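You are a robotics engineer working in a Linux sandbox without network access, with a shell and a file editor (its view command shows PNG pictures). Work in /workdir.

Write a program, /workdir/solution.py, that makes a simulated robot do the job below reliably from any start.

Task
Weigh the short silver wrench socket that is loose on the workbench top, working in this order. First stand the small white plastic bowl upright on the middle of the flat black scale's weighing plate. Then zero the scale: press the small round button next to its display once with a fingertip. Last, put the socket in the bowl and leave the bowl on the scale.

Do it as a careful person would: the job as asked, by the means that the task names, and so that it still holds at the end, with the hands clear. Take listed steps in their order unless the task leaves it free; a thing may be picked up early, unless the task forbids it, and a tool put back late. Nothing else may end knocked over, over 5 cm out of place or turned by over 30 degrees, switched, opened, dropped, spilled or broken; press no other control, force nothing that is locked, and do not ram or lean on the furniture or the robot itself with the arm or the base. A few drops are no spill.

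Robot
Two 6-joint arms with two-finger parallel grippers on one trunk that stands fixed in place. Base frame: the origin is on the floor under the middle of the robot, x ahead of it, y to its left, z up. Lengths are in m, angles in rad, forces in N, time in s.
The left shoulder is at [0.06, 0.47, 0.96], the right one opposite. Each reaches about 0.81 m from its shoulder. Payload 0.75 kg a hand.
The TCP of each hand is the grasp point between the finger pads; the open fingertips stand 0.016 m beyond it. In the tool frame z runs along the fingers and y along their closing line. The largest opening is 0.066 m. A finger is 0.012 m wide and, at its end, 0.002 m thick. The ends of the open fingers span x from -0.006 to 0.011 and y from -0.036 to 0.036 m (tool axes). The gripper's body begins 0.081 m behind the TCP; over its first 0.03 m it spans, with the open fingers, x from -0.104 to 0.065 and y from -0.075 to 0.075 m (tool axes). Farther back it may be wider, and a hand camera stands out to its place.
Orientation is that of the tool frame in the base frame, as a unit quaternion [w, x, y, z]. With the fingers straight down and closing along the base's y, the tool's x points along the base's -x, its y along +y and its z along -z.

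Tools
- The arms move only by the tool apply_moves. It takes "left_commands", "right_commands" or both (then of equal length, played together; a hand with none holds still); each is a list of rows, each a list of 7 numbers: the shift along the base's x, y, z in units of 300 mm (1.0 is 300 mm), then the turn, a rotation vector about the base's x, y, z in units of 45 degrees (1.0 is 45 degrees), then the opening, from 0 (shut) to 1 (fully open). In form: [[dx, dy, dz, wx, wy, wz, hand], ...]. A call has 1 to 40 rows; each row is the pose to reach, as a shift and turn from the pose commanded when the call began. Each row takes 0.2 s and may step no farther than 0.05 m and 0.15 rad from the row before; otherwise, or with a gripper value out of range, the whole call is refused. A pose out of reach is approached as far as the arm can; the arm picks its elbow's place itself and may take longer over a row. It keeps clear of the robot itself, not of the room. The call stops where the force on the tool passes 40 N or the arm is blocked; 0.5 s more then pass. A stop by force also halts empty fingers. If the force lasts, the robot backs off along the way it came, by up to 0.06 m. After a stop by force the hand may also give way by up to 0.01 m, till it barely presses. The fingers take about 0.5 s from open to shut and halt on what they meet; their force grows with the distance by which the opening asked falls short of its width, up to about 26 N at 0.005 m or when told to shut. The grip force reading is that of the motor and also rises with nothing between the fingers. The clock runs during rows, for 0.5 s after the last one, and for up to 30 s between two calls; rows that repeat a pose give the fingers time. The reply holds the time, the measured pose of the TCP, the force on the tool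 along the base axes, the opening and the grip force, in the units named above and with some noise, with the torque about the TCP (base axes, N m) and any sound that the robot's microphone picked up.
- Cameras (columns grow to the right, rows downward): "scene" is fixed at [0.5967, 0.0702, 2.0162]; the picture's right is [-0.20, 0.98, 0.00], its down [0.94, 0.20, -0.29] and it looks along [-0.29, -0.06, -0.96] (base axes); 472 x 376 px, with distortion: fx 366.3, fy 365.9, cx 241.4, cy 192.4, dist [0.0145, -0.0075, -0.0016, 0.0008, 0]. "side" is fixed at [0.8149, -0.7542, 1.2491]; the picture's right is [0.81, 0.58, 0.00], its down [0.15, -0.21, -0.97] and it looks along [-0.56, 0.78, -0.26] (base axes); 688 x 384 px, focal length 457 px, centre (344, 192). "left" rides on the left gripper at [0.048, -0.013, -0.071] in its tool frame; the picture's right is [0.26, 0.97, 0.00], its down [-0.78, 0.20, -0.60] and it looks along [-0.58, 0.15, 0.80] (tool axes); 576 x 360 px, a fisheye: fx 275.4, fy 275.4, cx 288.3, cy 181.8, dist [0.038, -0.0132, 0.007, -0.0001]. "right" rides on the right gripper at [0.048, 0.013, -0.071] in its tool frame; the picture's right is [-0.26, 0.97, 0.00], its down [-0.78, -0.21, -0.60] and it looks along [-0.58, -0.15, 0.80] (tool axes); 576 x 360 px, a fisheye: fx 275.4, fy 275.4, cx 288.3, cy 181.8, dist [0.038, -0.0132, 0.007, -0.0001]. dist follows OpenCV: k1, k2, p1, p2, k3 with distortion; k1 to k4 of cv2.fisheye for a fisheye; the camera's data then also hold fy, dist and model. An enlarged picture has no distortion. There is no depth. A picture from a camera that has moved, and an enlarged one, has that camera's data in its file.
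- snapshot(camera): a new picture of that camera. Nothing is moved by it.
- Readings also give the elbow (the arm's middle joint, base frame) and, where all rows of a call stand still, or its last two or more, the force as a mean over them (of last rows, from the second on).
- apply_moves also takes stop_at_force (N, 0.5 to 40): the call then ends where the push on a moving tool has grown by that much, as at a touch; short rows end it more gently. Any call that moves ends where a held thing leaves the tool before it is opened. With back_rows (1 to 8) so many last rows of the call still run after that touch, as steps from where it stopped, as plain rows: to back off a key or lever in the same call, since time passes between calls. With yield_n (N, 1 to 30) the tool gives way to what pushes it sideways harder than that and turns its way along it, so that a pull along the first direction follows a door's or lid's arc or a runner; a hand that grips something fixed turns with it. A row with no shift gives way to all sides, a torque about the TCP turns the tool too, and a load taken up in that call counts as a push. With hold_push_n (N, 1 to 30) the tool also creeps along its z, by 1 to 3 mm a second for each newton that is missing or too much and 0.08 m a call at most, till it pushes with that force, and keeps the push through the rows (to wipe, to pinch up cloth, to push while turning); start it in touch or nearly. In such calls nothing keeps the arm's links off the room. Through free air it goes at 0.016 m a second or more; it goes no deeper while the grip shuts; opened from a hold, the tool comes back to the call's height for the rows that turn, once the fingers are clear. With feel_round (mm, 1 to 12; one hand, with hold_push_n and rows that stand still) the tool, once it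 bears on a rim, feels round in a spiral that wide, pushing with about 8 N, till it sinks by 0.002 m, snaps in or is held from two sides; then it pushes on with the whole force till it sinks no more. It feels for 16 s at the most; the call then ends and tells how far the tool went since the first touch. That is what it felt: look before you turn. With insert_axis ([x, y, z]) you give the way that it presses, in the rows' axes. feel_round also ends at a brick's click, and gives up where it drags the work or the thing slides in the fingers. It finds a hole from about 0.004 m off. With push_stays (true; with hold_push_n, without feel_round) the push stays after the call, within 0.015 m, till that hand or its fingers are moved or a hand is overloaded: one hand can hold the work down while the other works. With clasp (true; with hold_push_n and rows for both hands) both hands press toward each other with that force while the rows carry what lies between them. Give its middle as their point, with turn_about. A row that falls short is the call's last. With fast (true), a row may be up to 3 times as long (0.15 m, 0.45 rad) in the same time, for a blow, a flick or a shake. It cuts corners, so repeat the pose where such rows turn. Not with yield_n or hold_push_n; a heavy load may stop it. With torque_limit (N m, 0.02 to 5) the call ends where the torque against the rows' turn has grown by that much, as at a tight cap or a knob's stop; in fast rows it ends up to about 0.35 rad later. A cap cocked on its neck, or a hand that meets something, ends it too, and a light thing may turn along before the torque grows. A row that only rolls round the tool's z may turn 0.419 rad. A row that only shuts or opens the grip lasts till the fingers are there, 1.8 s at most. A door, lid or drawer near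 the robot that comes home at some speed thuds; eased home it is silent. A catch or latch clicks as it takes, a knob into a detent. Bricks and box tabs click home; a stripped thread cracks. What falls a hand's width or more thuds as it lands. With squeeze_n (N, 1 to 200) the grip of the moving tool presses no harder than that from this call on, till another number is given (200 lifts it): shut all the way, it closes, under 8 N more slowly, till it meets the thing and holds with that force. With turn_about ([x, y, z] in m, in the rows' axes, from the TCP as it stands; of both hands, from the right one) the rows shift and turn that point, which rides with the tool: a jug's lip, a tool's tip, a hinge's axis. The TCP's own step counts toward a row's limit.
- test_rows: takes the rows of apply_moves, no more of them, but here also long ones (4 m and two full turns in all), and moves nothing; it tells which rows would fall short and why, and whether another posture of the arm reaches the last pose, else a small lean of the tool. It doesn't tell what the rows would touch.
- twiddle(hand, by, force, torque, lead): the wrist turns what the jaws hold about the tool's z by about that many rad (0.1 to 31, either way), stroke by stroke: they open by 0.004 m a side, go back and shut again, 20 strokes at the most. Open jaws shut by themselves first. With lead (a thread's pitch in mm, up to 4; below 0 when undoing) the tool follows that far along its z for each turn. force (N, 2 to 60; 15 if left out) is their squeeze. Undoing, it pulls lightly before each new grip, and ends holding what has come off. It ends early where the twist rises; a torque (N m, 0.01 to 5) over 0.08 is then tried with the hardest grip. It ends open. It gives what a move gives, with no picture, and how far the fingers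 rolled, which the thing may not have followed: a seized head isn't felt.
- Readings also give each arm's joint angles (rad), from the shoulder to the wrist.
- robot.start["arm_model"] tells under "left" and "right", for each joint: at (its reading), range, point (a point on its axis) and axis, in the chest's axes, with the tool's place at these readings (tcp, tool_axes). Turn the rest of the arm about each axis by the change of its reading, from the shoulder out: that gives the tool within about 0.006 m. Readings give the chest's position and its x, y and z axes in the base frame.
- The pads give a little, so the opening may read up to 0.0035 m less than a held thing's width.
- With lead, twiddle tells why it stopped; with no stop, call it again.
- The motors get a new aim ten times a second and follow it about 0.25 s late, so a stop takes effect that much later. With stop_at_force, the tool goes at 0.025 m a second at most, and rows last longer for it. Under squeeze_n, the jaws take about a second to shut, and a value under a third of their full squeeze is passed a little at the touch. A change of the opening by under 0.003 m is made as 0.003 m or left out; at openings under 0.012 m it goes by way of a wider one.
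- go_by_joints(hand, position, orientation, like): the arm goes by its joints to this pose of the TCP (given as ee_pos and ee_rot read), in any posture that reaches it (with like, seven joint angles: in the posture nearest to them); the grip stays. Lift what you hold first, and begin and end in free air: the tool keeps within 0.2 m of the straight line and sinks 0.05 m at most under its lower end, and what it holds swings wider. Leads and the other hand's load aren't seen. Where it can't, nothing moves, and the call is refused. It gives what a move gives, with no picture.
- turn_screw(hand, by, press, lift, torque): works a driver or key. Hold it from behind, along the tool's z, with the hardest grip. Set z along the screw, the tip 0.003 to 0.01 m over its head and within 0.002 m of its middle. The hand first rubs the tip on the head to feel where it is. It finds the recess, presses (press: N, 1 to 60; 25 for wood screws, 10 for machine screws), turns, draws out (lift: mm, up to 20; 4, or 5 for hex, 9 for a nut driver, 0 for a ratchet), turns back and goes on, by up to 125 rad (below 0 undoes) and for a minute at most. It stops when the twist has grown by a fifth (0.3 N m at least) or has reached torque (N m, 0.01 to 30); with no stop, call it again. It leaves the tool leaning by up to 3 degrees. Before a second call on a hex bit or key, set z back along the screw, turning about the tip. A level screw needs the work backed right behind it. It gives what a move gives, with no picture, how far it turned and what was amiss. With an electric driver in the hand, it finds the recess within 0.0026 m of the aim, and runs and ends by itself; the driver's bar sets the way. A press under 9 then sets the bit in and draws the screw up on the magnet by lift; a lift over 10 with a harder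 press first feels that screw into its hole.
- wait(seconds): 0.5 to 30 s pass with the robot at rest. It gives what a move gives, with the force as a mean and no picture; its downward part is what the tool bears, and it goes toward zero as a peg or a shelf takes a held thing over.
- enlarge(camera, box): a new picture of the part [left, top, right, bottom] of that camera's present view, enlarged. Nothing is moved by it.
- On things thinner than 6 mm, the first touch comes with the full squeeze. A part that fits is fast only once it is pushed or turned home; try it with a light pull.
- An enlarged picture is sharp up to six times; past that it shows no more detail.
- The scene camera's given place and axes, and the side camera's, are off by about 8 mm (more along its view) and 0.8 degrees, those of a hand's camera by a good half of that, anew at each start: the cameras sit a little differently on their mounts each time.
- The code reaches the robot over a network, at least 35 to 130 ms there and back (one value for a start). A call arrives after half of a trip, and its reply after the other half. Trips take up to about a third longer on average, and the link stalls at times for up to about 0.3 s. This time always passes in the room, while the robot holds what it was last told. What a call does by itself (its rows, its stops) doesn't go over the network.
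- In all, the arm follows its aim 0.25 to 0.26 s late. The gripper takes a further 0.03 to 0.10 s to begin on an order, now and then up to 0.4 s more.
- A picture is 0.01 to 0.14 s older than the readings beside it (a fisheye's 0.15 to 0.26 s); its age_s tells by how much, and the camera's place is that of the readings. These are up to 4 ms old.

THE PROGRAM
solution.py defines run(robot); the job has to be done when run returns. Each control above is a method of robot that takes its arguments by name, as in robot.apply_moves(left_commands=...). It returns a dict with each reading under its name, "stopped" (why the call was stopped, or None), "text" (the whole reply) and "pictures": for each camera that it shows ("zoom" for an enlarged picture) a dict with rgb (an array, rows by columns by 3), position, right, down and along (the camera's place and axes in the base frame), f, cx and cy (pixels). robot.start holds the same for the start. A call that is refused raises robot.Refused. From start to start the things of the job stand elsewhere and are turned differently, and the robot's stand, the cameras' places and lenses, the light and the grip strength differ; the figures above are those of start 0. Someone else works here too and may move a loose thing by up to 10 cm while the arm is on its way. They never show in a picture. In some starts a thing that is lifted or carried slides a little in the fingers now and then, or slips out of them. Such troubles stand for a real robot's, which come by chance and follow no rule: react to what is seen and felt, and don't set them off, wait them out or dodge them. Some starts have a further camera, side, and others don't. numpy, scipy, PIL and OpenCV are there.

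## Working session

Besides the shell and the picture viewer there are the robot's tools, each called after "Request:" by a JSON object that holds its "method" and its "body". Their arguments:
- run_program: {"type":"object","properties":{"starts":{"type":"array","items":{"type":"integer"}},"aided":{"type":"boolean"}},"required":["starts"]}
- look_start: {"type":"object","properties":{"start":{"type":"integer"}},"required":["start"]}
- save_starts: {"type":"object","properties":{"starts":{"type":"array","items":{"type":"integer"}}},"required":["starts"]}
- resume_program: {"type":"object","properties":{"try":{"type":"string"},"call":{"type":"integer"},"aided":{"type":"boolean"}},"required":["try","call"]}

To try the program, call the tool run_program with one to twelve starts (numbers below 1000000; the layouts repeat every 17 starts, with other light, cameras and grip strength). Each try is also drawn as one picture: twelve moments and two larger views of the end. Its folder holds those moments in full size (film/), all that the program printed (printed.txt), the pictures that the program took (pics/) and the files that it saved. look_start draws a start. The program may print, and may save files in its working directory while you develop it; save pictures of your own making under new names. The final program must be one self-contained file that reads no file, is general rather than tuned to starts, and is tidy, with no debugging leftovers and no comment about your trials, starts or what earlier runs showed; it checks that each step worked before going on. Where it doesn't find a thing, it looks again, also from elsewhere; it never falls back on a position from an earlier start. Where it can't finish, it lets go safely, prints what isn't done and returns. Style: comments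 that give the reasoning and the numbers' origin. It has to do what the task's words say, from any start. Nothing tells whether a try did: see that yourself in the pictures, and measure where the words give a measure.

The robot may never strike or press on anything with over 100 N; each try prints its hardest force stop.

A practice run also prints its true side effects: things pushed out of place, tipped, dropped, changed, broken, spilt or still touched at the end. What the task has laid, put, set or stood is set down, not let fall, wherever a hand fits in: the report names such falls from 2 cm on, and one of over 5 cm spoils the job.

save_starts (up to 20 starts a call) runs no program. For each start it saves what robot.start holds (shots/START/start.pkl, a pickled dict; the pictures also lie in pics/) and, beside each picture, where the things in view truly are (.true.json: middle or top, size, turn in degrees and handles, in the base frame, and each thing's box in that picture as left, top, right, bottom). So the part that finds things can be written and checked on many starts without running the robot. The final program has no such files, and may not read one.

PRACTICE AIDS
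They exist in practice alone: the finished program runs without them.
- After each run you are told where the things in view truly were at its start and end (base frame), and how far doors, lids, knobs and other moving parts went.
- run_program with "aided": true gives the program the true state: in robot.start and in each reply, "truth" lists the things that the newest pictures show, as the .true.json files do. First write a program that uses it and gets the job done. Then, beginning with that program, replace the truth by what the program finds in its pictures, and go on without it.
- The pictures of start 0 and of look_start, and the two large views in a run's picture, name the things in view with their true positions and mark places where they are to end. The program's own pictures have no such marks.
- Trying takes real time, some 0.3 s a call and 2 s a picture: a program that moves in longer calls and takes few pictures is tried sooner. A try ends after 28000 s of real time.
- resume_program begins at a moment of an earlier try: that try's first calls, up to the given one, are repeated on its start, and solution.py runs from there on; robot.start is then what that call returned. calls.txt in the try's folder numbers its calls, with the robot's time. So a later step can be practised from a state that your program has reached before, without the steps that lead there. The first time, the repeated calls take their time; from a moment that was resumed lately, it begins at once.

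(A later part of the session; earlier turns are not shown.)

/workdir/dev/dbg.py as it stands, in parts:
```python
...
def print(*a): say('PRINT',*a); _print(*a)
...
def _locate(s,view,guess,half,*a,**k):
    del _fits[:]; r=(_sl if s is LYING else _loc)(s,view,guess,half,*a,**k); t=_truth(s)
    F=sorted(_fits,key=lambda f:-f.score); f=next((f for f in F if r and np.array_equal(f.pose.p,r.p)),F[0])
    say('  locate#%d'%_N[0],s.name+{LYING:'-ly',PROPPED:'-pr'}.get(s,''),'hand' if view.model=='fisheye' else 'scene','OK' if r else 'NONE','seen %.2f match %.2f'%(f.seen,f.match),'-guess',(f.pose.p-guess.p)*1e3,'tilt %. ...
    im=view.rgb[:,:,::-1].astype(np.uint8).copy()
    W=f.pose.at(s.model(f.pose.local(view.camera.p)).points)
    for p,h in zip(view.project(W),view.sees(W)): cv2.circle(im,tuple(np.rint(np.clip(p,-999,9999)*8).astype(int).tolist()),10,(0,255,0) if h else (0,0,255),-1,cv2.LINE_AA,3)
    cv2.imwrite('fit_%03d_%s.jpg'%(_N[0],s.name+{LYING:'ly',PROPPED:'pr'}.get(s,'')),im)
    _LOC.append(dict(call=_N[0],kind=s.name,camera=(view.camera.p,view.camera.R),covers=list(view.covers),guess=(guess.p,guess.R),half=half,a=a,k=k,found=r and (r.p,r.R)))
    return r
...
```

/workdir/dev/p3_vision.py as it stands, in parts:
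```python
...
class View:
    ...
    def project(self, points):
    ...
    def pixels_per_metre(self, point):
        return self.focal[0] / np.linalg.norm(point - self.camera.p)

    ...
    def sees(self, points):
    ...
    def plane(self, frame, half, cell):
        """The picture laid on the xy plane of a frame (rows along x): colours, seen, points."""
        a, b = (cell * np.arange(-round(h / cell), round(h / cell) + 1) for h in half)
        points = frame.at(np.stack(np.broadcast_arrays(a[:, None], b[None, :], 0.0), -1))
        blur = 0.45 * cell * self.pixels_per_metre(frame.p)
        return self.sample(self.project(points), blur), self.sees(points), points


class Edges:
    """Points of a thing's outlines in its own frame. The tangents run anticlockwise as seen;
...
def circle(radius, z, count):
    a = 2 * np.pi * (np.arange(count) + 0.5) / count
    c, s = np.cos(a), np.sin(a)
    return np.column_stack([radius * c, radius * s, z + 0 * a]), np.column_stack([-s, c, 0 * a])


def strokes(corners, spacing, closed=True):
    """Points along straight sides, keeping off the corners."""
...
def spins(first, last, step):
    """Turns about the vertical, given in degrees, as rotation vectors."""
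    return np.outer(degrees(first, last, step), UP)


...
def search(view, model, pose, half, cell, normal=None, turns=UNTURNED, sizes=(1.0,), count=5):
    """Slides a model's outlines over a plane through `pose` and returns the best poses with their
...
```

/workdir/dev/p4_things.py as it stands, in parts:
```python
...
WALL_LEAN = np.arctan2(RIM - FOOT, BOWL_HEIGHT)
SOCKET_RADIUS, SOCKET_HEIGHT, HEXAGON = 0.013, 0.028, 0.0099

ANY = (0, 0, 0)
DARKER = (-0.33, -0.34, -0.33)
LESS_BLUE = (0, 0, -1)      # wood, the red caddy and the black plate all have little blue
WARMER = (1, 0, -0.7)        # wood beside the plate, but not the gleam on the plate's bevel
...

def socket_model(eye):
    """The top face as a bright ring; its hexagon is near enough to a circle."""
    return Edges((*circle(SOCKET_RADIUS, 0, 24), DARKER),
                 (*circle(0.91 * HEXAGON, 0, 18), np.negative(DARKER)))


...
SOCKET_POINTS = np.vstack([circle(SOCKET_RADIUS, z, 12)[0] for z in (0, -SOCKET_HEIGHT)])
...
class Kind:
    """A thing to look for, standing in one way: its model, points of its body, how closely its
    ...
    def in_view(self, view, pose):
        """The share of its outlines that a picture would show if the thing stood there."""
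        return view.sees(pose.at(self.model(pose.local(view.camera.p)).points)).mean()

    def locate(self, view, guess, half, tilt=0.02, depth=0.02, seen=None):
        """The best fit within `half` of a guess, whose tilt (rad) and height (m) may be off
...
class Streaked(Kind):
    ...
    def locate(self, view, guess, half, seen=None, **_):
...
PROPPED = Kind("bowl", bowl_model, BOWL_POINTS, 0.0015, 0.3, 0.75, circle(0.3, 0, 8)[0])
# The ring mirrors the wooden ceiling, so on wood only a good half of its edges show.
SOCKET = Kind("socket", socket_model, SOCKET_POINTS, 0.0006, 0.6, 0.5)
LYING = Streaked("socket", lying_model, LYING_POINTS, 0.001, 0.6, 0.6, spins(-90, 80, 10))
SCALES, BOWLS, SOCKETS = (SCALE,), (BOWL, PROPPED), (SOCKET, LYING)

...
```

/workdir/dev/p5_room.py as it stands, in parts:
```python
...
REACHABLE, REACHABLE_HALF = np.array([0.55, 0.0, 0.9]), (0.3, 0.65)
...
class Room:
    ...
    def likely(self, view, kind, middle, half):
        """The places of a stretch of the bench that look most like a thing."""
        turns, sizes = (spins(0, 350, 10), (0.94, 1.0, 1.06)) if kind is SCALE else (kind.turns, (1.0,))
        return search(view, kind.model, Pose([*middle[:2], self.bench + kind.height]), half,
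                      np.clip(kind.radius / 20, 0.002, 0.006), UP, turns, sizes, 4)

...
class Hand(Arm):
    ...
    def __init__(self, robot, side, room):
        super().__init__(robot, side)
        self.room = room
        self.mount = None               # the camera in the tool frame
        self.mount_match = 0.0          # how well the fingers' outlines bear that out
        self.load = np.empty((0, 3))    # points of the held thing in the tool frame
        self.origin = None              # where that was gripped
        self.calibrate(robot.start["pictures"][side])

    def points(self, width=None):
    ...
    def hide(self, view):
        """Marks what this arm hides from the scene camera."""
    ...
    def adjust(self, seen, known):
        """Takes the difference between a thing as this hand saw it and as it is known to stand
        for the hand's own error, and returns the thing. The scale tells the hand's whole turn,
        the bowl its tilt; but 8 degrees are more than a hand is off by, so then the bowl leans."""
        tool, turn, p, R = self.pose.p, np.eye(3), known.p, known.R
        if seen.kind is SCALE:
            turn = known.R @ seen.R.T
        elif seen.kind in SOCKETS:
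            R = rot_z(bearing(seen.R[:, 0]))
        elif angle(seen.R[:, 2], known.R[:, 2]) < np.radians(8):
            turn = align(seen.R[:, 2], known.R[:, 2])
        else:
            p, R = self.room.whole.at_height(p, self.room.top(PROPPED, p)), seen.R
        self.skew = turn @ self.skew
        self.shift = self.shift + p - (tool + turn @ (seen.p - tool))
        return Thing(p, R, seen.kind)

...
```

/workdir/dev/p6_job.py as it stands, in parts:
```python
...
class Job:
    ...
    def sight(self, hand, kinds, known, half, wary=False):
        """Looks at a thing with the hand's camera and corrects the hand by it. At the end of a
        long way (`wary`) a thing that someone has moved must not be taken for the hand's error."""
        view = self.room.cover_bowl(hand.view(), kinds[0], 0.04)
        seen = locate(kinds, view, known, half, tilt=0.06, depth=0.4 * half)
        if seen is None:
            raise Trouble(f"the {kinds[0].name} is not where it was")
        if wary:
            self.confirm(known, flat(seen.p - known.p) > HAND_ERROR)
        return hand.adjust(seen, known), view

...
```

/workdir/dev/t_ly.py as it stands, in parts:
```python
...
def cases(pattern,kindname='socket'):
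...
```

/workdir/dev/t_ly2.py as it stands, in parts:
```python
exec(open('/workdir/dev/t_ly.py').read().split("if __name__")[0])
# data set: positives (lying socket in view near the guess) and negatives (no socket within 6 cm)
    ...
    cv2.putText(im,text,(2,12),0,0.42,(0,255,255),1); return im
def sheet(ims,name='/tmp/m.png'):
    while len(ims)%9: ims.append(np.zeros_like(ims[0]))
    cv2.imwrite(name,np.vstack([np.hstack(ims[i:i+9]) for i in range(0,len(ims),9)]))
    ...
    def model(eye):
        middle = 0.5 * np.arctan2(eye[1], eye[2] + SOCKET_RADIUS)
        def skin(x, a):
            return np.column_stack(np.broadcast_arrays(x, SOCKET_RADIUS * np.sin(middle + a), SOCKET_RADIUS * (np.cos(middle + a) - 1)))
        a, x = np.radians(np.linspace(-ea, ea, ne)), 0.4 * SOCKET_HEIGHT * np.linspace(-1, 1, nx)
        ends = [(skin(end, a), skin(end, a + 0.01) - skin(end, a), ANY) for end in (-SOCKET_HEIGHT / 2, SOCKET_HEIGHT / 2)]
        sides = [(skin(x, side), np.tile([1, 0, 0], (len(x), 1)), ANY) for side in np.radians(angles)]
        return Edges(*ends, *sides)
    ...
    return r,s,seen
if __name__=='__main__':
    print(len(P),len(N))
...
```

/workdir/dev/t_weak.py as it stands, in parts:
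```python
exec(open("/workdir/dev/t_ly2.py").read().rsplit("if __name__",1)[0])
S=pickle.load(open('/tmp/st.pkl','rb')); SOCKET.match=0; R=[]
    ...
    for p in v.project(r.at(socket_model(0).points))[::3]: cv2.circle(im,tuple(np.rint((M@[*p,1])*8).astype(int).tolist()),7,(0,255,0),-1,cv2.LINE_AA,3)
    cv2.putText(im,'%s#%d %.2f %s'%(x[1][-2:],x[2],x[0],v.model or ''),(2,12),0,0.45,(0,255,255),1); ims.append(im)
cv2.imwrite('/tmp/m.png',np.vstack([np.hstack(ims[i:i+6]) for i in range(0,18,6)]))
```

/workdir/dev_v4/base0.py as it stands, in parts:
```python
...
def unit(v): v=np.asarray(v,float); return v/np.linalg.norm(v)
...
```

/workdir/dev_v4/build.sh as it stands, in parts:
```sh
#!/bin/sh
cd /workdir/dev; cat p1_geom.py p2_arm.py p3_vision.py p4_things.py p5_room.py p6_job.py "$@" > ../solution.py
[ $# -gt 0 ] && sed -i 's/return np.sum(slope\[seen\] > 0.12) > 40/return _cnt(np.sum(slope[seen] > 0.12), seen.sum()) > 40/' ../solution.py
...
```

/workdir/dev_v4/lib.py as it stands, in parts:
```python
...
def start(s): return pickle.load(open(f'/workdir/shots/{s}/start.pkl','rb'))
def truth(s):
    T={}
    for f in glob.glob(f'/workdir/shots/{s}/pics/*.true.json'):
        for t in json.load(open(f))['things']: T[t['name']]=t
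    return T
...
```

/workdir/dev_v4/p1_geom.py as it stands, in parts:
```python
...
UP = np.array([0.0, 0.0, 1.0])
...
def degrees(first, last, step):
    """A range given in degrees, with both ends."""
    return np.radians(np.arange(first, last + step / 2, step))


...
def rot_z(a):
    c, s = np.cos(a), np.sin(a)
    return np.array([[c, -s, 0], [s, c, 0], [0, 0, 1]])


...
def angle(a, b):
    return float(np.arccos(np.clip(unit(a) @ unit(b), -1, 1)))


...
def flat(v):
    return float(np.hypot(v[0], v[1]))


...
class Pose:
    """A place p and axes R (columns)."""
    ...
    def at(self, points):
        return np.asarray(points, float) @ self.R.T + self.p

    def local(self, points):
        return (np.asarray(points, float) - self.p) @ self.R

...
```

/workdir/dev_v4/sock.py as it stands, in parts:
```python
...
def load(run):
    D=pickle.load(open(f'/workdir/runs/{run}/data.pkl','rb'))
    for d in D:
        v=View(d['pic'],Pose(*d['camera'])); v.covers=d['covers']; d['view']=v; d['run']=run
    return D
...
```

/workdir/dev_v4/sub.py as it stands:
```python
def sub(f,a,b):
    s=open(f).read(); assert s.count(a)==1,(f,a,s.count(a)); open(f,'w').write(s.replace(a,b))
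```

Request:
{"method": "run_program", "body": {"starts": [1,8,10,14], "aided": true}}

```text
start 1: the program ran to its end; ended at 215 s after 161 calls; force stops 0; side effects: none; picture: runs/022_start1/film.png
truly, at the start (base frame, m): plastic bowl middle [0.431, 0.132, 0.938], turned 100.0 degrees; parts scale pan top [0.488, -0.06, 0.918], turned -90.0 degrees; parts scale tare button middle [0.384, -0.115, 0.919], slid to -0.0 (shut 0.0, open 0.002); socket middle [0.532, -0.309, 0.92], turned 131.0 degrees; parts scale middle [0.47, -0.06, 0.909], turned -90.0 degrees; woodworking vise jaw middle [0.275, -0.32, 0.835], slid to 0.0 (shut -0.12, open 0.044); green mat middle [0.515, -0.36, 0.904], turned -90.0 degrees
truly, at the end (base frame, m): plastic bowl middle [0.431, 0.132, 0.938], turned 100.0 degrees; parts scale pan top [0.488, -0.06, 0.918], turned -90.0 degrees; parts scale tare button middle [0.384, -0.115, 0.919], slid to -0.0 (shut 0.0, open 0.002); socket middle [0.405, -0.441, 0.917], turned 125.0 degrees; pliers jaw middle [0.473, -0.573, 0.908], turned to 0.0 degrees (shut 0.0, open 28.0); combination pliers middle [0.475, -0.593, 0.908], turned -8.0 degrees; woodworking vise jaw middle [0.275, -0.32, 0.835], slid to 0.0 (shut -0.12, open 0.044); green mat middle [0.515, -0.36, 0.904], turned -90.0 degrees; woodworking vise handle middle [0.222, -0.324, 0.741], turned to 0.0 degrees (shut 0.0, open 360.0)
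truly, parts that move: parts scale tare button slides from 0 (shut) to 2 (open) mm: -0 at the start, -0 to -0 on the way, -0 at the end; woodworking vise jaw slides from -120 (shut) to 44 (open) mm: 0 at the start, 0 to 0 on the way, 0 at the end; pliers jaw turns from 0 (shut) to 28 (open) degrees: 0 at the start, 0 to 0 on the way, 0 at the end; woodworking vise handle turns from 0 (shut) to 360 (open) degrees: 0 at the start, 0 to 0 on the way, 0 at the end

start 8: the program ran to its end; ended at 215 s after 133 calls; force stops 0; side effects: none; picture: runs/022_start8/film.png
truly, at the start (base frame, m): plastic bowl middle [0.453, 0.124, 0.938], turned 26.0 degrees; parts scale pan top [0.538, -0.06, 0.918], turned -90.0 degrees; parts scale tare button middle [0.434, -0.115, 0.919], slid to -0.0 (shut 0.0, open 0.002); socket middle [0.588, -0.306, 0.92], turned 120.0 degrees; parts scale middle [0.52, -0.06, 0.909], turned -90.0 degrees; woodworking vise jaw middle [0.325, -0.32, 0.835], slid to 0.0 (shut -0.12, open 0.044); green mat middle [0.565, -0.36, 0.904], turned -90.0 degrees; woodworking vise handle middle [0.272, -0.324, 0.741], turned to 0.0 degrees (shut 0.0, open 360.0)
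truly, at the end (base frame, m): plastic bowl middle [0.453, 0.124, 0.938], turned 26.0 degrees; parts scale pan top [0.538, -0.06, 0.918], turned -90.0 degrees; parts scale tare button middle [0.434, -0.115, 0.919], slid to -0.0 (shut 0.0, open 0.002); socket middle [0.439, -0.228, 0.914], turned 125.0 degrees; woodworking vise jaw middle [0.325, -0.32, 0.835], slid to 0.0 (shut -0.12, open 0.044); pliers jaw middle [0.523, -0.573, 0.908], turned to 0.0 degrees (shut 0.0, open 28.0); combination pliers middle [0.525, -0.593, 0.908], turned -8.0 degrees; green mat middle [0.565, -0.36, 0.904], turned -90.0 degrees; woodworking vise handle middle [0.272, -0.324, 0.741], turned to 0.0 degrees (shut 0.0, open 360.0)
truly, parts that move: parts scale tare button slides from 0 (shut) to 2 (open) mm: -0 at the start, -0 to -0 on the way, -0 at the end; woodworking vise jaw slides from -120 (shut) to 44 (open) mm: 0 at the start, 0 to 0 on the way, 0 at the end; woodworking vise handle turns from 0 (shut) to 360 (open) degrees: 0 at the start, 0 to 0 on the way, 0 at the end; pliers jaw turns from 0 (shut) to 28 (open) degrees: 0 at the start, 0 to 0 on the way, 0 at the end

start 10: the program ran to its end; ended at 223 s after 137 calls; force stops 0; side effects: none; picture: runs/022_start10/film.png
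truly, at the start (base frame, m): plastic bowl middle [0.427, 0.261, 0.938], turned -90.0 degrees; parts scale pan top [0.488, 0.09, 0.918], turned -90.0 degrees; parts scale tare button middle [0.384, 0.035, 0.919], slid to -0.0 (shut 0.0, open 0.002); socket middle [0.558, -0.171, 0.92], turned -149.0 degrees; combination pliers middle [0.475, -0.443, 0.908], turned -8.0 degrees; pliers jaw middle [0.473, -0.423, 0.908], turned to 0.0 degrees (shut 0.0, open 28.0); parts scale middle [0.47, 0.09, 0.909], turned -90.0 degrees; green mat middle [0.515, -0.21, 0.904], turned -90.0 degrees; sandpaper sheet middle [0.612, -0.627, 0.903], its own corners [[0.482, -0.541, 0.903], [0.622, -0.783, 0.903], [0.743, -0.713, 0.903], [0.603, -0.471, 0.903]], 100% lying open; wooden lath middle [0.63, -0.61, 0.913], turned -78.0 degrees; woodworking vise jaw middle [0.275, -0.17, 0.835], slid to 0.0 (shut -0.12, open 0.044)
truly, at the end (base frame, m): plastic bowl middle [0.427, 0.261, 0.938], turned -90.0 degrees; parts scale pan top [0.488, 0.091, 0.918], turned -90.0 degrees; parts scale tare button middle [0.385, 0.036, 0.919], slid to -0.0 (shut 0.0, open 0.002); socket middle [0.427, -0.035, 0.914], turned -132.0 degrees; pliers jaw middle [0.473, -0.423, 0.908], turned to 0.0 degrees (shut 0.0, open 28.0); combination pliers middle [0.475, -0.443, 0.908], turned -8.0 degrees; woodworking vise jaw middle [0.275, -0.17, 0.835], slid to 0.0 (shut -0.12, open 0.044); green mat middle [0.515, -0.21, 0.904], turned -90.0 degrees
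truly, parts that move: parts scale tare button slides from 0 (shut) to 2 (open) mm: -0 at the start, -0 to -0 on the way, -0 at the end; pliers jaw turns from 0 (shut) to 28 (open) degrees: 0 at the start, 0 to 0 on the way, 0 at the end; woodworking vise jaw slides from -120 (shut) to 44 (open) mm: 0 at the start, 0 to 0 on the way, 0 at the end; woodworking vise handle turns from 0 (shut) to 360 (open) degrees: 0 at the start, 0 to 0 on the way, 0 at the end

start 14: the program ran to its end; ended at 202 s after 128 calls; force stops 0; side effects: none; picture: runs/022_start14/film.png
truly, at the start (base frame, m): plastic bowl middle [0.485, 0.262, 0.938], turned 177.0 degrees; parts scale pan top [0.488, 0.09, 0.918], turned -90.0 degrees; parts scale tare button middle [0.384, 0.035, 0.919], slid to -0.0 (shut 0.0, open 0.002); socket middle [0.441, -0.161, 0.92], turned -47.0 degrees; combination pliers middle [0.475, -0.443, 0.908], turned -8.0 degrees; pliers jaw middle [0.473, -0.423, 0.908], turned to 0.0 degrees (shut 0.0, open 28.0); parts scale middle [0.47, 0.09, 0.909], turned -90.0 degrees; green mat middle [0.515, -0.21, 0.904], turned -90.0 degrees; sandpaper sheet middle [0.612, -0.627, 0.903], its own corners [[0.482, -0.541, 0.903], [0.622, -0.783, 0.903], [0.743, -0.713, 0.903], [0.603, -0.471, 0.903]], 100% lying open; wooden lath middle [0.63, -0.61, 0.913], turned -78.0 degrees; woodworking vise jaw middle [0.275, -0.17, 0.835], slid to 0.0 (shut -0.12, open 0.044)
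truly, at the end (base frame, m): plastic bowl middle [0.485, 0.262, 0.938], turned 177.0 degrees; parts scale pan top [0.488, 0.09, 0.918], turned -90.0 degrees; parts scale tare button middle [0.384, 0.035, 0.919], slid to -0.0 (shut 0.0, open 0.002); socket middle [0.396, -0.037, 0.914], turned -23.0 degrees; combination pliers middle [0.475, -0.443, 0.908], turned -8.0 degrees; pliers jaw middle [0.473, -0.423, 0.908], turned to 0.0 degrees (shut 0.0, open 28.0); woodworking vise jaw middle [0.275, -0.17, 0.835], slid to 0.0 (shut -0.12, open 0.044)
truly, parts that move: parts scale tare button slides from 0 (shut) to 2 (open) mm: -0 at the start, -0 to -0 on the way, -0 at the end; pliers jaw turns from 0 (shut) to 28 (open) degrees: 0 at the start, 0 to 0 on the way, 0 at the end; woodworking vise jaw slides from -120 (shut) to 44 (open) mm: 0 at the start, 0 to 0 on the way, 0 at the end; woodworking vise handle turns from 0 (shut) to 360 (open) degrees: 0 at the start, 0 to 0 on the way, 0 at the end
Trouble the fingers missed the socket
```

```bash
cd /workdir/dev; for s in 1 8 10 14; do echo "== $s"; grep -h "FIND\|SIGHT\|CALL\|grip 0.0 " ../runs/022_start$s/log.txt | cut -c7-70 | tr -s ' ' | tr '\n' ';' | sed 's/; */; /g; s/standing 0 //g; s/grip 0.0/g/g' | cut -c1-700; echo; done
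cat > t_st.py <<'EOF'
exec(open("/workdir/dev/t_ly2.py").read().rsplit("if __name__",1)[0])
# standing positives with their true yaw, found or not
if not os.path.exists('/tmp/st2.pkl'):
    S=[]; got=set()
    for pat in ('016_*','017_*','019_*','022_*'):
        for run,l,v,t in cases(pat):
            c=np.array(t['centre']); g=Pose(*l['guess'])
            if t['tilt']<3 and c[2]<0.925 and flat(g.p-c)<l['half']+0.012 and 'seen' not in l['k'] and SOCKET.in_view(v,Pose(c+[0,0,0.014]))>0.7: S.append((run,l['call'],v,g,l['half'],l['k'],t))
    pickle.dump(S,open('/tmp/st2.pkl','wb'))
S=pickle.load(open('/tmp/st2.pkl','rb'))
def show(R,model,n=24,step=2):
    ims=[]
    for x in R[:n]:
        v,r=x[3],x[4]; k=190/(0.055*v.pixels_per_metre(r.p)); uv=v.project(r.p)
        M=np.array([[k,0,95-k*uv[0]],[0,k,95-k*uv[1]]]); im=cv2.warpAffine(v.rgb[:,:,::-1].astype(np.uint8),M,(190,190),flags=cv2.INTER_CUBIC)
        for p in v.project(r.at(model(r.local(v.camera.p)).points))[::step]: cv2.circle(im,tuple(np.rint((M@[*p,1])*8).astype(int).tolist()),7,(0,255,0),-1,cv2.LINE_AA,3)
        cv2.putText(im,'%s#%d %.2f %s'%(x[1][-2:],x[2],x[0],'hand' if v.model else ''),(2,12),0,0.45,(0,255,255),1); ims.append(im)
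    cv2.imwrite('/tmp/m.png',np.vstack([np.hstack(ims[i:i+8]) for i in range(0,n,8)]))
if __name__=='__main__':
    SOCKET.match=0; R=[]
    for run,call,v,g,h,k,t in S:
        r=SOCKET.locate(v,Pose(g.p),h,**k)
        if r: R.append((r.score,run,call,v,r))
    R.sort(key=lambda x:x[0]); print(len(R),[round(float(x[0]),2) for x in R[:50]]); show(R,socket_model,32)
EOF
python t_st.py
```

```text
== 1
FIND True [ 2. -0.4 0. ]; g 0.0257; FIND True [0.5 0.4 0. ]; g 0.0257; FIND False None; g 0.0254; FIND False standing 9 None; g 0.0252; FIND False standing 10 None; g 0.0252; FIND True standing 7 [0.4 1.4 0. ]; g 0.0252; FIND False standing 18 None; 

== 8
FIND True [ 2.5 -3.7 0. ]; g 0.0255; FIND True [ 1.6 -0.5 0. ]; g 0.0255; FIND True [ 2.5 -2.5 0. ]; g 0.0255; FIND True [ 3.8 -3.5 0. ]; g 0.0255; FIND True [ 1.4 -1.1 0. ]; g 0.0255; FIND True standing 10 [ 4.4 -6.9 0. ]; g 0.0253; FIND True [ 1.5 -0.7 0. ]; 

== 10
FIND True [ 2.9 -0.2 0. ]; g 0.0252; FIND True [ 4.2 -1.4 0. ]; g 0.0248; FIND True [ 2.8 -1.1 0. ]; g 0.0256; FIND True [ 1.8 -0.9 0. ]; g 0.0256; FIND True standing 14 [1.5 3. 0. ]; g 0.0252; FIND True [ 1.7 -1.1 0. ]; g 0.0256; FIND True [ 1.7 -1.1 0. ]; 

== 14
FIND True [-1.1 0.6 0. ]; SIGHT FAILED the socket is not where it was; g 0.0; FIND True [-1.1 0.1 0. ]; g 0.0252; FIND True standing 13 [-5.1 0.2 0. ]; g 0.0255; FIND True [-1.4 0.1 0. ]; g 0.0252; FIND True standing 9 [-0.5 2.1 0. ]; g 0.0252; FIND True standing 7 [-1.4 2.2 0. ]; g 0.0252; FIND True [-0.8 -0.5 0. ]; 

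211 [0.5, 0.52, 0.55, 0.57, 0.6, 0.6, 0.6, 0.62, 0.62, 0.64, 0.64, 0.67, 0.67, 0.67, 0.69, 0.69, 0.71, 0.71, 0.71, 0.71, 0.71, 0.74, 0.74, 0.74, 0.76, 0.76, 0.76, 0.76, 0.76, 0.76, 0.76, 0.79, 0.79, 0.79, 0.81, 0.81, 0.81, 0.81, 0.81, 0.81, 0.81, 0.81, 0.81, 0.81, 0.83, 0.83, 0.83, 0.83, 0.83, 0.83]
```

View /tmp/m.png

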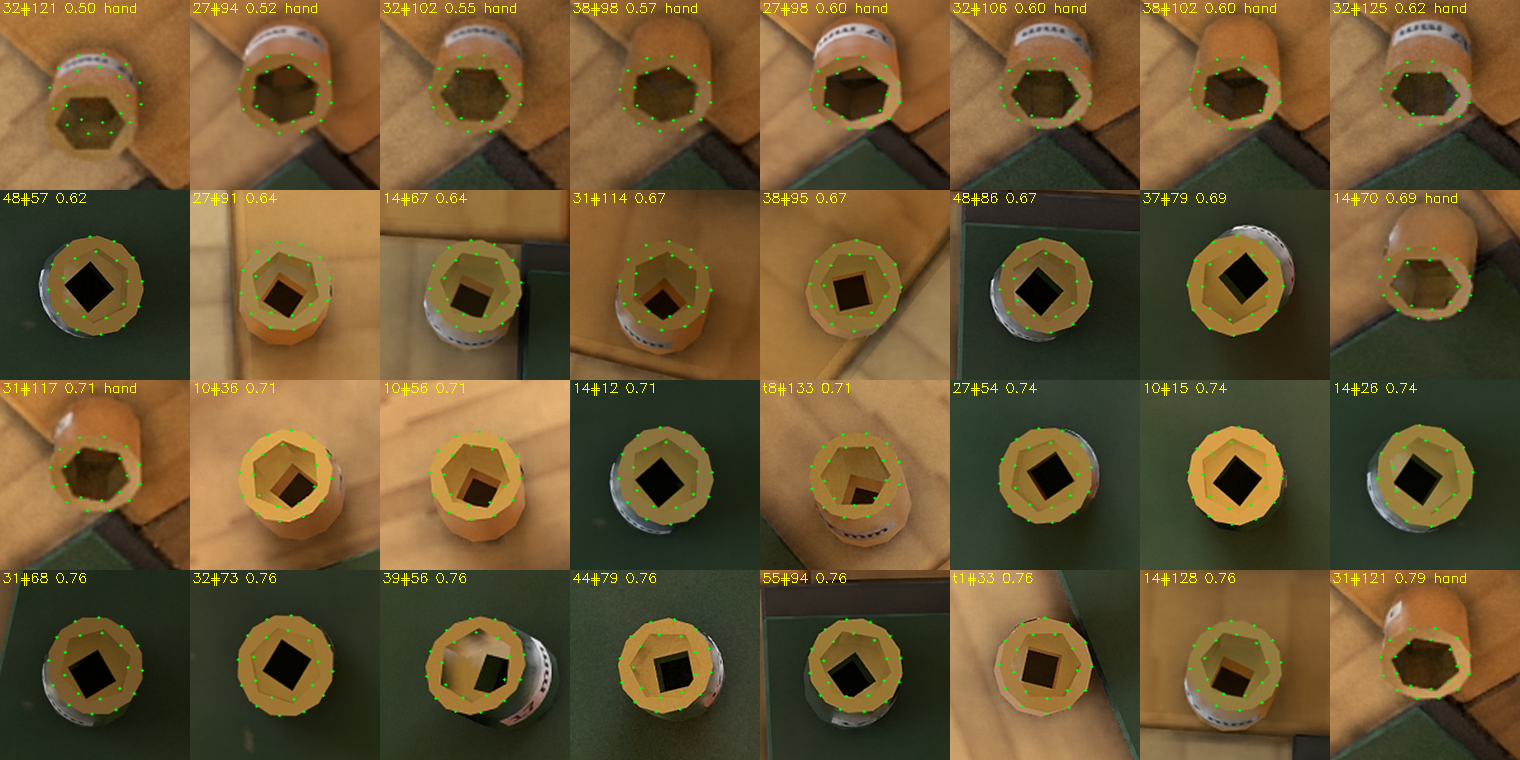

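```bash
cd /workdir/dev; grep -h "TRUE socket" ../runs/022_start14/log.txt | head -2; grep -B9 -m2 "FIND False" ../runs/022_start1/log.txt | cut -c1-150; python - <<'EOF'
exec(open("/workdir/dev/t_st.py").read().rsplit("if __name__",1)[0])
# geometry of the hexagon and the square hole against the true yaw
for run,call,v,g,h,k,t in [s for s in S if not s[2].model][:60]:
    r=SOCKET.locate(v,Pose(g.p),h)
    if r is None: continue
    e=v.camera.p-r.p; ob=np.degrees(angle(e,UP))
    rgb,seen,pts=v.plane(Pose(r.p),(0.009,0.009),0.0002); grey=rgb.mean(2)
    m=(grey<grey.min()+0.3*(np.percentile(grey,80)-grey.min()))&(np.linalg.norm(pts-r.p,axis=2)<0.0088)
    (cx,cy),(w,hh),a=cv2.minAreaRect((pts[m][:,:2]*1e3).astype(np.float32))
    off=np.array([cx,cy])-r.p[:2]*1e3
    if ob<11: print('ob %.0f'%ob,'size %.1f %.1f'%(w,hh),'ang-yaw %.0f'%((a-t['yaw']+45)%90-45),'depth %.1f'%(off@unit(e[:2])/np.tan(np.radians(ob))),end=' | ')
EOF
```

```text
 16.1     TRUE socket [ 472. -212.  920.] by [ 31. -51.   0.] tilt 0 yaw -33.0
 43.2     TRUE socket [ 473. -213.  950.] by [ 0. -1. 30.] tilt 1 yaw -31.0
 78.2   move#52 r to [ 269.3 -471.7 1156.5] lean 0 bend 1.48 err [ 1.2 -1.2  1.2] F [ 0.8 -0.5 -9. ] w 0.0655
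 78.2   locate#53 socket scene NONE seen 0.00 match 0.00 -guess [-29.7 -29.7   0. ] tilt 0.0 -true [-20.8 -29.4  -4.5] 0
 78.2   locate#55 socket scene NONE seen 1.00 match 0.00 -guess [ -5.5 -18.3  -0.1] tilt 0.0 -true [ 99.5 202.7  -4.5] 0
 78.2   locate#55 socket-ly scene NONE seen 1.00 match 0.14 -guess [ -5. -14.   0.] tilt 0.0 -true [100.  207.   -3.3] 0
 78.2   locate#56 socket scene NONE seen 1.00 match 0.29 -guess [  0.5 -10.   -4. ] tilt 0.0 -true [-46.5 449.   -8.4] 0
 78.2   locate#57 socket scene NONE seen 1.00 match 0.26 -guess [-1.1 -5.4  8.6] tilt 0.1 -true [-46.1 471.6   4.1] 0
 78.2   locate#58 socket scene NONE seen 1.00 match 0.31 -guess [ 0.4 -0.3 -3.1] tilt 0.0 -true [-46.6 448.7  -7.6] 0
 78.2   locate#59 socket scene NONE seen 1.00 match 0.21 -guess [ 2.8  3.1 -9. ] tilt 0.1 -true [-46.2 490.1 -13.5] 0
 78.2 find socket None
 78.2 FIND False standing 0 None
--
111.1   move#79 r to [ 267.6 -469.7 1152.9] lean 0 bend 1.48 err [ 0.7  1.1 -0.4] F [10.4 -1.7  7.3] w 0.0655
111.1   locate#80 socket scene NONE seen 0.00 match 0.00 -guess [-29.7 -29.7   0. ] tilt 0.0 -true [-22.3 -26.7  -6.5] 9
111.1   locate#82 socket scene NONE seen 1.00 match 0.00 -guess [ 7.7 12.3  0.8] tilt 0.0 -true [ 58.7 223.3  -5.7] 9
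111.1   locate#82 socket-ly scene NONE seen 1.00 match 0.14 -guess [ -6. -14.   0.] tilt 0.0 -true [ 45.  197.   -5.3] 9
111.1   locate#83 socket scene NONE seen 1.00 match 0.29 -guess [  0.5 -10.   -4.1] tilt 0.0 -true [-100.5  439.   -10.6] 9
111.1   locate#84 socket scene NONE seen 1.00 match 0.24 -guess [-1.1 -5.2  7.8] tilt 0.1 -true [-100.1  461.8    1.3] 9
111.1   locate#85 socket scene NONE seen 1.00 match 0.31 -guess [ 0.4 -0.2 -3.5] tilt 0.0 -true [-100.6  438.8   -9.9] 9
111.1   locate#86 socket scene NONE seen 1.00 match 0.24 -guess [-11.9  -0.3   1.1] tilt 0.0 -true [-114.9  476.7   -5.4] 9
111.1 find socket None
111.1 FIND False standing 9 None
ob 6 size 9.5 9.5 ang-yaw 0 depth 14.5 | ob 6 size 9.4 9.4 ang-yaw 1 depth 15.0 | ob 9 size 9.5 9.5 ang-yaw -0 depth 16.7 | ob 9 size 9.4 9.4 ang-yaw -0 depth 16.8 | ob 1 size 9.5 9.5 ang-yaw 0 depth 16.6 | ob 11 size 9.1 7.3 ang-yaw -0 depth 21.6 | ob 10 size 9.6 9.6 ang-yaw 1 depth 15.6 | ob 6 size 8.5 8.6 ang-yaw 0 depth 23.7 | ob 8 size 9.5 9.5 ang-yaw -0 depth 15.2 | ob 3 size 9.4 9.3 ang-yaw -1 depth 20.0 | ob 6 size 9.6 9.6 ang-yaw 0 depth 16.1 | ob 8 size 9.6 9.6 ang-yaw 0 depth 16.4 | ob 7 size 9.6 9.6 ang-yaw -1 depth 15.5 | ob 9 size 9.5 9.5 ang-yaw -0 depth 16.1 | ob 6 size 8.6 8.6 ang-yaw -1 depth 17.9 | ob 6 size 9.6 9.5 ang-yaw 1 depth 14.9 | 
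```

```bash
cd /workdir/dev; cat > t_st2.py <<'EOF'
exec(open("/workdir/dev/t_st.py").read().rsplit("if __name__",1)[0])
import time
def mks(outer,a0,square=True,no=24,sp=0.0026):
    BR=np.negative(DARKER)
    hexa=strokes(circle(HEXAGON,0,6)[0]@rot_z(np.radians(a0)).T,sp)
    sq=strokes(circle(0.0095/np.sqrt(2),-0.016,4)[0],0.003)
    def model(eye):
        parts=[(*circle(0.0128,0,no),outer),(*hexa,BR)]
        if square:
            top=sq[0]+(eye-sq[0])*0.016/(eye[2]+0.016)
            vis=np.hypot(*top[:,:2].T)<0.0075
            parts.append((sq[0][vis],sq[1][vis],BR))
        return Edges(*parts)
    return model
if __name__=='__main__':
    model=eval(sys.argv[1]); K=Kind("socket", model, SOCKET_POINTS, 0.0006, 0.6, 0.0, spins(0,170,10)); R=[]; t0=time.time()
    for run,call,v,g,h,k,t in S[::1]:
        r=K.locate(v,Pose(g.p),h,**k)
        if r: R.append((r.score,run,call,v,r))
    R.sort(key=lambda x:x[0]); print(sys.argv[1],len(R),'%.2fs'%((time.time()-t0)/len(S)),[round(float(x[0]),2) for x in R[:24]],'median %.2f'%R[len(R)//2][0])
    if len(sys.argv)>2: show(R,model,24)
    def m(v,g,half,**k):
        r=K.locate(v,Pose(g.p),half,**k); return round(float(r.score),2) if r else 0
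    print(' empty',sorted((m(v,g,h) for _,_,v,g,h,_ in N[::2]),reverse=True)[:10])
    print(' lying',sorted((m(v,g,h,**(dict(tilt=0.06,depth=0.4*h) if v.model else {})) for _,_,v,g,h,_ in P[::2]),reverse=True)[:10])
EOF
(python t_st2.py 'mks(DARKER,0)' > /tmp/a0; python t_st2.py 'mks(ANY,0)' > /tmp/a2) & python t_st2.py 'mks(DARKER,30)' > /tmp/a1;  python t_st2.py 'mks(ANY,30)' > /tmp/a3; wait; cat /tmp/a0 /tmp/a1 /tmp/a2 /tmp/a3
```

```text
mks(DARKER,0) 211 0.10s [0.57, 0.6, 0.67, 0.67, 0.69, 0.69, 0.69, 0.7, 0.7, 0.7, 0.7, 0.72, 0.72, 0.72, 0.75, 0.75, 0.75, 0.75, 0.76, 0.8, 0.8, 0.8, 0.81, 0.81] median 0.96
 empty [0.39, 0.37, 0.33, 0.33, 0.32, 0.3, 0.28, 0.27, 0.27, 0.27]
 lying [0.48, 0.46, 0.46, 0.44, 0.43, 0.4, 0.4, 0.4, 0.39, 0.39]
mks(DARKER,30) 211 0.10s [0.57, 0.6, 0.67, 0.67, 0.69, 0.69, 0.7, 0.7, 0.7, 0.7, 0.71, 0.71, 0.72, 0.72, 0.75, 0.75, 0.75, 0.75, 0.76, 0.8, 0.8, 0.8, 0.81, 0.81] median 0.96
 empty [0.39, 0.37, 0.33, 0.33, 0.32, 0.3, 0.28, 0.27, 0.27, 0.27]
 lying [0.48, 0.46, 0.46, 0.44, 0.43, 0.4, 0.4, 0.4, 0.39, 0.39]
mks(ANY,0) 211 0.10s [0.52, 0.78, 0.78, 0.79, 0.8, 0.8, 0.82, 0.83, 0.84, 0.85, 0.86, 0.86, 0.86, 0.87, 0.87, 0.87, 0.87, 0.87, 0.87, 0.87, 0.87, 0.88, 0.88, 0.88] median 0.96
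 empty [0.45, 0.4, 0.4, 0.4, 0.38, 0.38, 0.35, 0.35, 0.35, 0.35]
 lying [0.53, 0.52, 0.52, 0.51, 0.51, 0.51, 0.5, 0.49, 0.49, 0.48]
mks(ANY,30) 211 0.10s [0.52, 0.78, 0.78, 0.79, 0.8, 0.8, 0.82, 0.83, 0.84, 0.85, 0.86, 0.86, 0.86, 0.87, 0.87, 0.87, 0.87, 0.87, 0.87, 0.87, 0.87, 0.88, 0.88, 0.88] median 0.96
 empty [0.45, 0.4, 0.4, 0.4, 0.38, 0.38, 0.35, 0.35, 0.35, 0.35]
 lying [0.53, 0.52, 0.52, 0.51, 0.5, 0.49, 0.49, 0.49, 0.48, 0.48]
```

```bash
cd /workdir/dev; python t_st2.py 'mks(ANY,0)' show | head -1 | cut -c1-60
```

```text
mks(ANY,0) 211 0.10s [0.52, 0.78, 0.78, 0.79, 0.8, 0.8, 0.82
```

View /tmp/m.png

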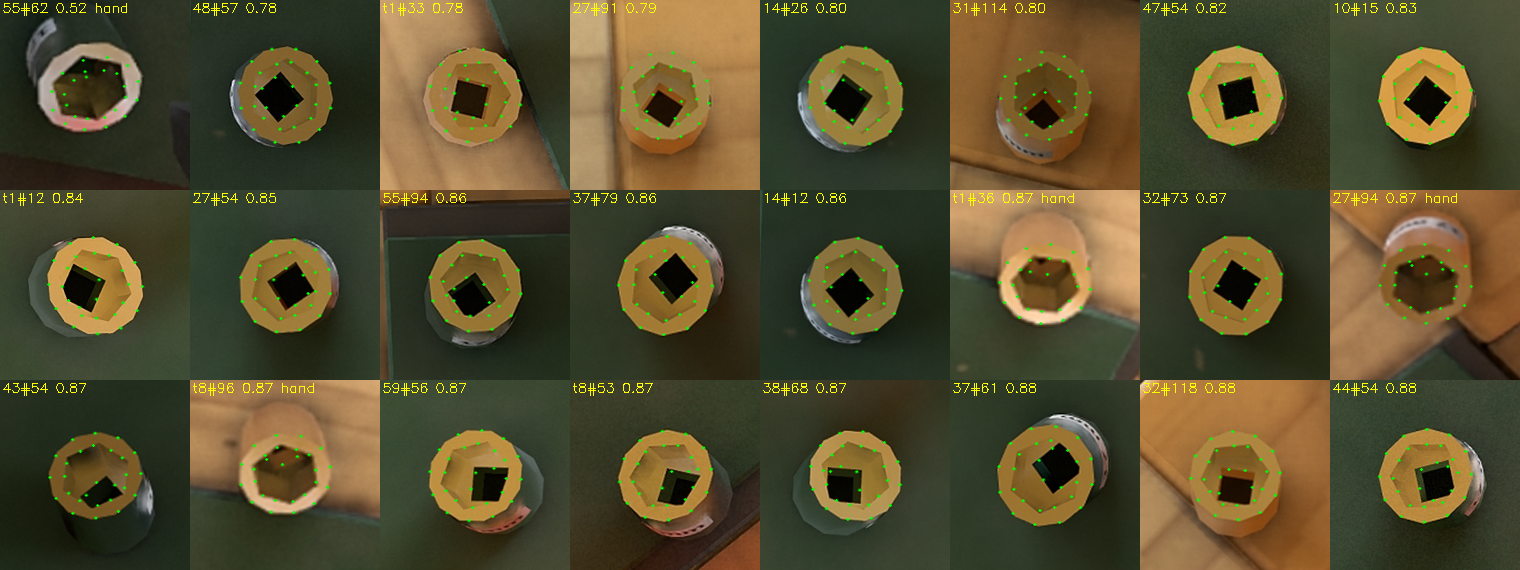

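```bash
cd /workdir/dev; grep "locate#62\|locate#6[0-9] " ../runs/019_start55/log.txt | head -3 | cut -c1-150; python - <<'EOF'
import re,glob,numpy as np
np.set_printoptions(precision=1,suppress=True)
A=[];B=[]
for f in sorted(glob.glob('/workdir/runs/01[679]_*/log.txt')):
    last={}; first=None
    for l in open(f):
        m=re.search(r'adjust (\w) \[([^\]]*)\]',l)
        if not m: continue
        s=m.group(1); v=np.array(m.group(2).split(),float)
        if last and s not in last: first=(s,list(last.values())[0]); n=0
        last[s]=v
        if first and first[0]==s:
            n+=1
            if n==2: A.append(v); B.append(v-first[1])
A=np.array(A);B=np.array(B); print(len(A),'own rms',np.sqrt((A**2).mean(0)),'max',np.abs(A).max(0),'minus other rms',np.sqrt((B**2).mean(0)),'max',np.abs(B).max(0))
EOF
```

```text
 74.7   locate#62 socket hand OK seen 1.00 match 0.93 -guess [-8.9 22.4 29.5] tilt 1.2 -true [0.4 2.5 1.5] 0
 74.7   locate#63 socket scene NONE seen 0.00 match 0.00 -guess [-19.8 -19.8   0. ] tilt 0.0 -true [-10.5 -39.6 -28. ] 0
 82.2   locate#66 bowl scene OK seen 1.00 match 0.93 -guess [-1.9 -4.9 13.6] tilt 0.7 -true [  7.4 -24.2  -8.4] 0
29 own rms [10.8  9.7 12.7] max [27.2 22.6 29.3] minus other rms [3.3 8.5 6.3] max [ 9.2 22.5 20. ]
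```

```bash
cd /workdir/dev; python - <<'EOF'
from sub import sub
sub('p4_things.py','''SOCKET_RADIUS, SOCKET_HEIGHT, HEXAGON = 0.013, 0.028, 0.0099
''','''SOCKET_RADIUS, SOCKET_HEIGHT = 0.013, 0.028
HEXAGON, SQUARE, HEXAGON_DEPTH = 0.0099, 0.0067, 0.016      # its two holes, from middle to corner
''')
sub('p4_things.py','''DARKER = (-0.33, -0.34, -0.33)
''','''DARKER, BRIGHTER = (-0.33, -0.34, -0.33), (0.33, 0.34, 0.33)
''')
sub('p4_things.py','''def socket_model(eye):
    """The top face as a bright ring; its hexagon is near enough to a circle."""
    return Edges((*circle(SOCKET_RADIUS, 0, 24), DARKER),
                 (*circle(0.91 * HEXAGON, 0, 18), np.negative(DARKER)))
''','''# The socket's end mirrors the wooden ceiling, and may be lighter or darker than the bench.
SOCKET_END = (*circle(SOCKET_RADIUS - 0.0002, 0, 24), ANY)


def socket_model(eye):
    """The top with its hexagon, and what shows through that of the square hole under it."""
    square, along = strokes(circle(SQUARE, -HEXAGON_DEPTH, 4)[0], 0.003)
    through = square + (eye - square) * HEXAGON_DEPTH / (eye[2] + HEXAGON_DEPTH)
    shows = np.hypot(*through[:, :2].T) < 0.75 * HEXAGON
    return Edges(SOCKET_END, (*strokes(circle(HEXAGON, 0, 6)[0], 0.0026), BRIGHTER),
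                 (square[shows], along[shows], BRIGHTER))


def inverted_model(eye):
    return Edges(SOCKET_END, (*strokes(circle(SQUARE, 0, 4)[0], 0.0024), ANY))
''')
sub('p4_things.py','''# The ring mirrors the wooden ceiling, so on wood only a good half of its edges show.
SOCKET = Kind("socket", socket_model, SOCKET_POINTS, 0.0006, 0.6, 0.5)
''','''SOCKET = Kind("socket", socket_model, SOCKET_POINTS, 0.0006, 0.6, 0.62, spins(0, 170, 10))
# After a fall, the socket may stand on its other end or lie on its side.
INVERTED = Kind("socket", inverted_model, SOCKET_POINTS, 0.0006, 0.6, 0.72, spins(0, 80, 10))
''')
sub('p4_things.py','''(SOCKET, LYING)''','''(SOCKET, INVERTED, LYING)''')
sub('p5_room.py','''        self.origin = None              # where that was gripped
''','''        self.origin = None              # where that was gripped
        self.adjusted = False
''')
sub('p5_room.py','''        self.shift = self.shift + p - (tool + turn @ (seen.p - tool))
''','''        self.shift, self.adjusted = self.shift + p - (tool + turn @ (seen.p - tool)), True
        for hand in self.room.hands:    # most of the shift is the scene camera's error, which both share
            hand.shift = hand.shift if hand.adjusted else self.shift
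''')
sub('p6_job.py','depth=0.4 * half)','depth=0.5 * half)')
s=open('dbg.py').read().replace("{LYING:'-ly',","{INVERTED:'-in',LYING:'-ly',").replace("{LYING:'ly',","{INVERTED:'in',LYING:'ly',"); open('dbg.py','w').write(s)
EOF
cat > t_st3.py <<'EOF'
exec(open("/workdir/dev/t_st.py").read().rsplit("if __name__",1)[0])
import time
INVERTED.match=0
def m(K,v,g,half,**k):
    r=K.locate(v,Pose(g.p),half,**k); return round(float(r.score),2) if r else 0
print('inv empty',sorted((m(INVERTED,v,g,h) for _,_,v,g,h,_ in N[::1]),reverse=True)[:10])
print('inv lying',sorted((m(INVERTED,v,g,h,**(dict(tilt=0.06,depth=0.5*h) if v.model else {})) for _,_,v,g,h,_ in P[::1]),reverse=True)[:10])
print('inv standing',sorted((m(INVERTED,v,g,h,**k) for _,_,v,g,h,k,_ in S[::3]),reverse=True)[:10])
# whole-bench search: rank of the true place
class Rb: pass
for s in range(17):
    rb=Rb(); rb.start=start(s); T=truth(s); job=Job(rb); room=job.room; v=room.whole
    for h in job.hands: h.hide(v)
    c=np.array(T['socket']['centre'])+[0,0,0.014]; t0=time.time(); L=room.likely(v,SOCKET,REACHABLE,REACHABLE_HALF)
    print(s,[('*' if flat(p.p-c)<0.04 else '')+'%.2f'%x for p,x in L.items()],'%.1fs'%(time.time()-t0),bool(v.sees(c[None])[0]),end=' | ')
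EOF
python t_st3.py
```

```text
inv empty [0.68, 0.65, 0.65, 0.6, 0.6, 0.6, 0.57, 0.57, 0.55, 0.55]
inv lying [0.78, 0.72, 0.7, 0.7, 0.68, 0.68, 0.65, 0.65, 0.65, 0.65]
inv standing [0.93, 0.9, 0.9, 0.9, 0.88, 0.85, 0.85, 0.85, 0.85, 0.82]
0 ['*0.71', '0.50', '0.49', '0.49'] 0.8s True | 1 ['*0.77', '0.44', '0.44', '0.42'] 0.7s True | 2 ['*0.70', '0.55', '0.48', '0.48'] 0.7s True | 3 ['*0.75', '0.45', '0.44', '0.44'] 0.7s True | 4 ['*0.74', '0.48', '0.48', '0.48'] 0.7s True | 5 ['*0.76', '0.44', '0.43', '0.43'] 0.7s True | 6 ['*0.77', '0.48', '0.48', '0.47'] 0.7s True | 7 ['*0.64', '0.51', '0.48', '0.44'] 0.7s True | 8 ['*0.75', '0.47', '0.43', '0.42'] 0.7s True | 9 ['*0.68', '0.46', '0.45', '0.44'] 0.7s True | 10 ['*0.78', '0.48', '0.46', '0.46'] 0.7s True | 11 ['*0.73', '0.47', '0.45', '0.45'] 0.8s True | 12 ['*0.71', '0.49', '0.48', '0.48'] 0.8s True | 13 ['*0.70', '0.45', '0.44', '0.44'] 0.7s True | 14 ['*0.77', '0.49', '0.49', '0.48'] 0.8s True | 15 ['*0.77', '0.52', '0.52', '0.51'] 0.8s True | 16 ['*0.63', '0.52', '0.50', '0.48'] 0.8s True | 
```

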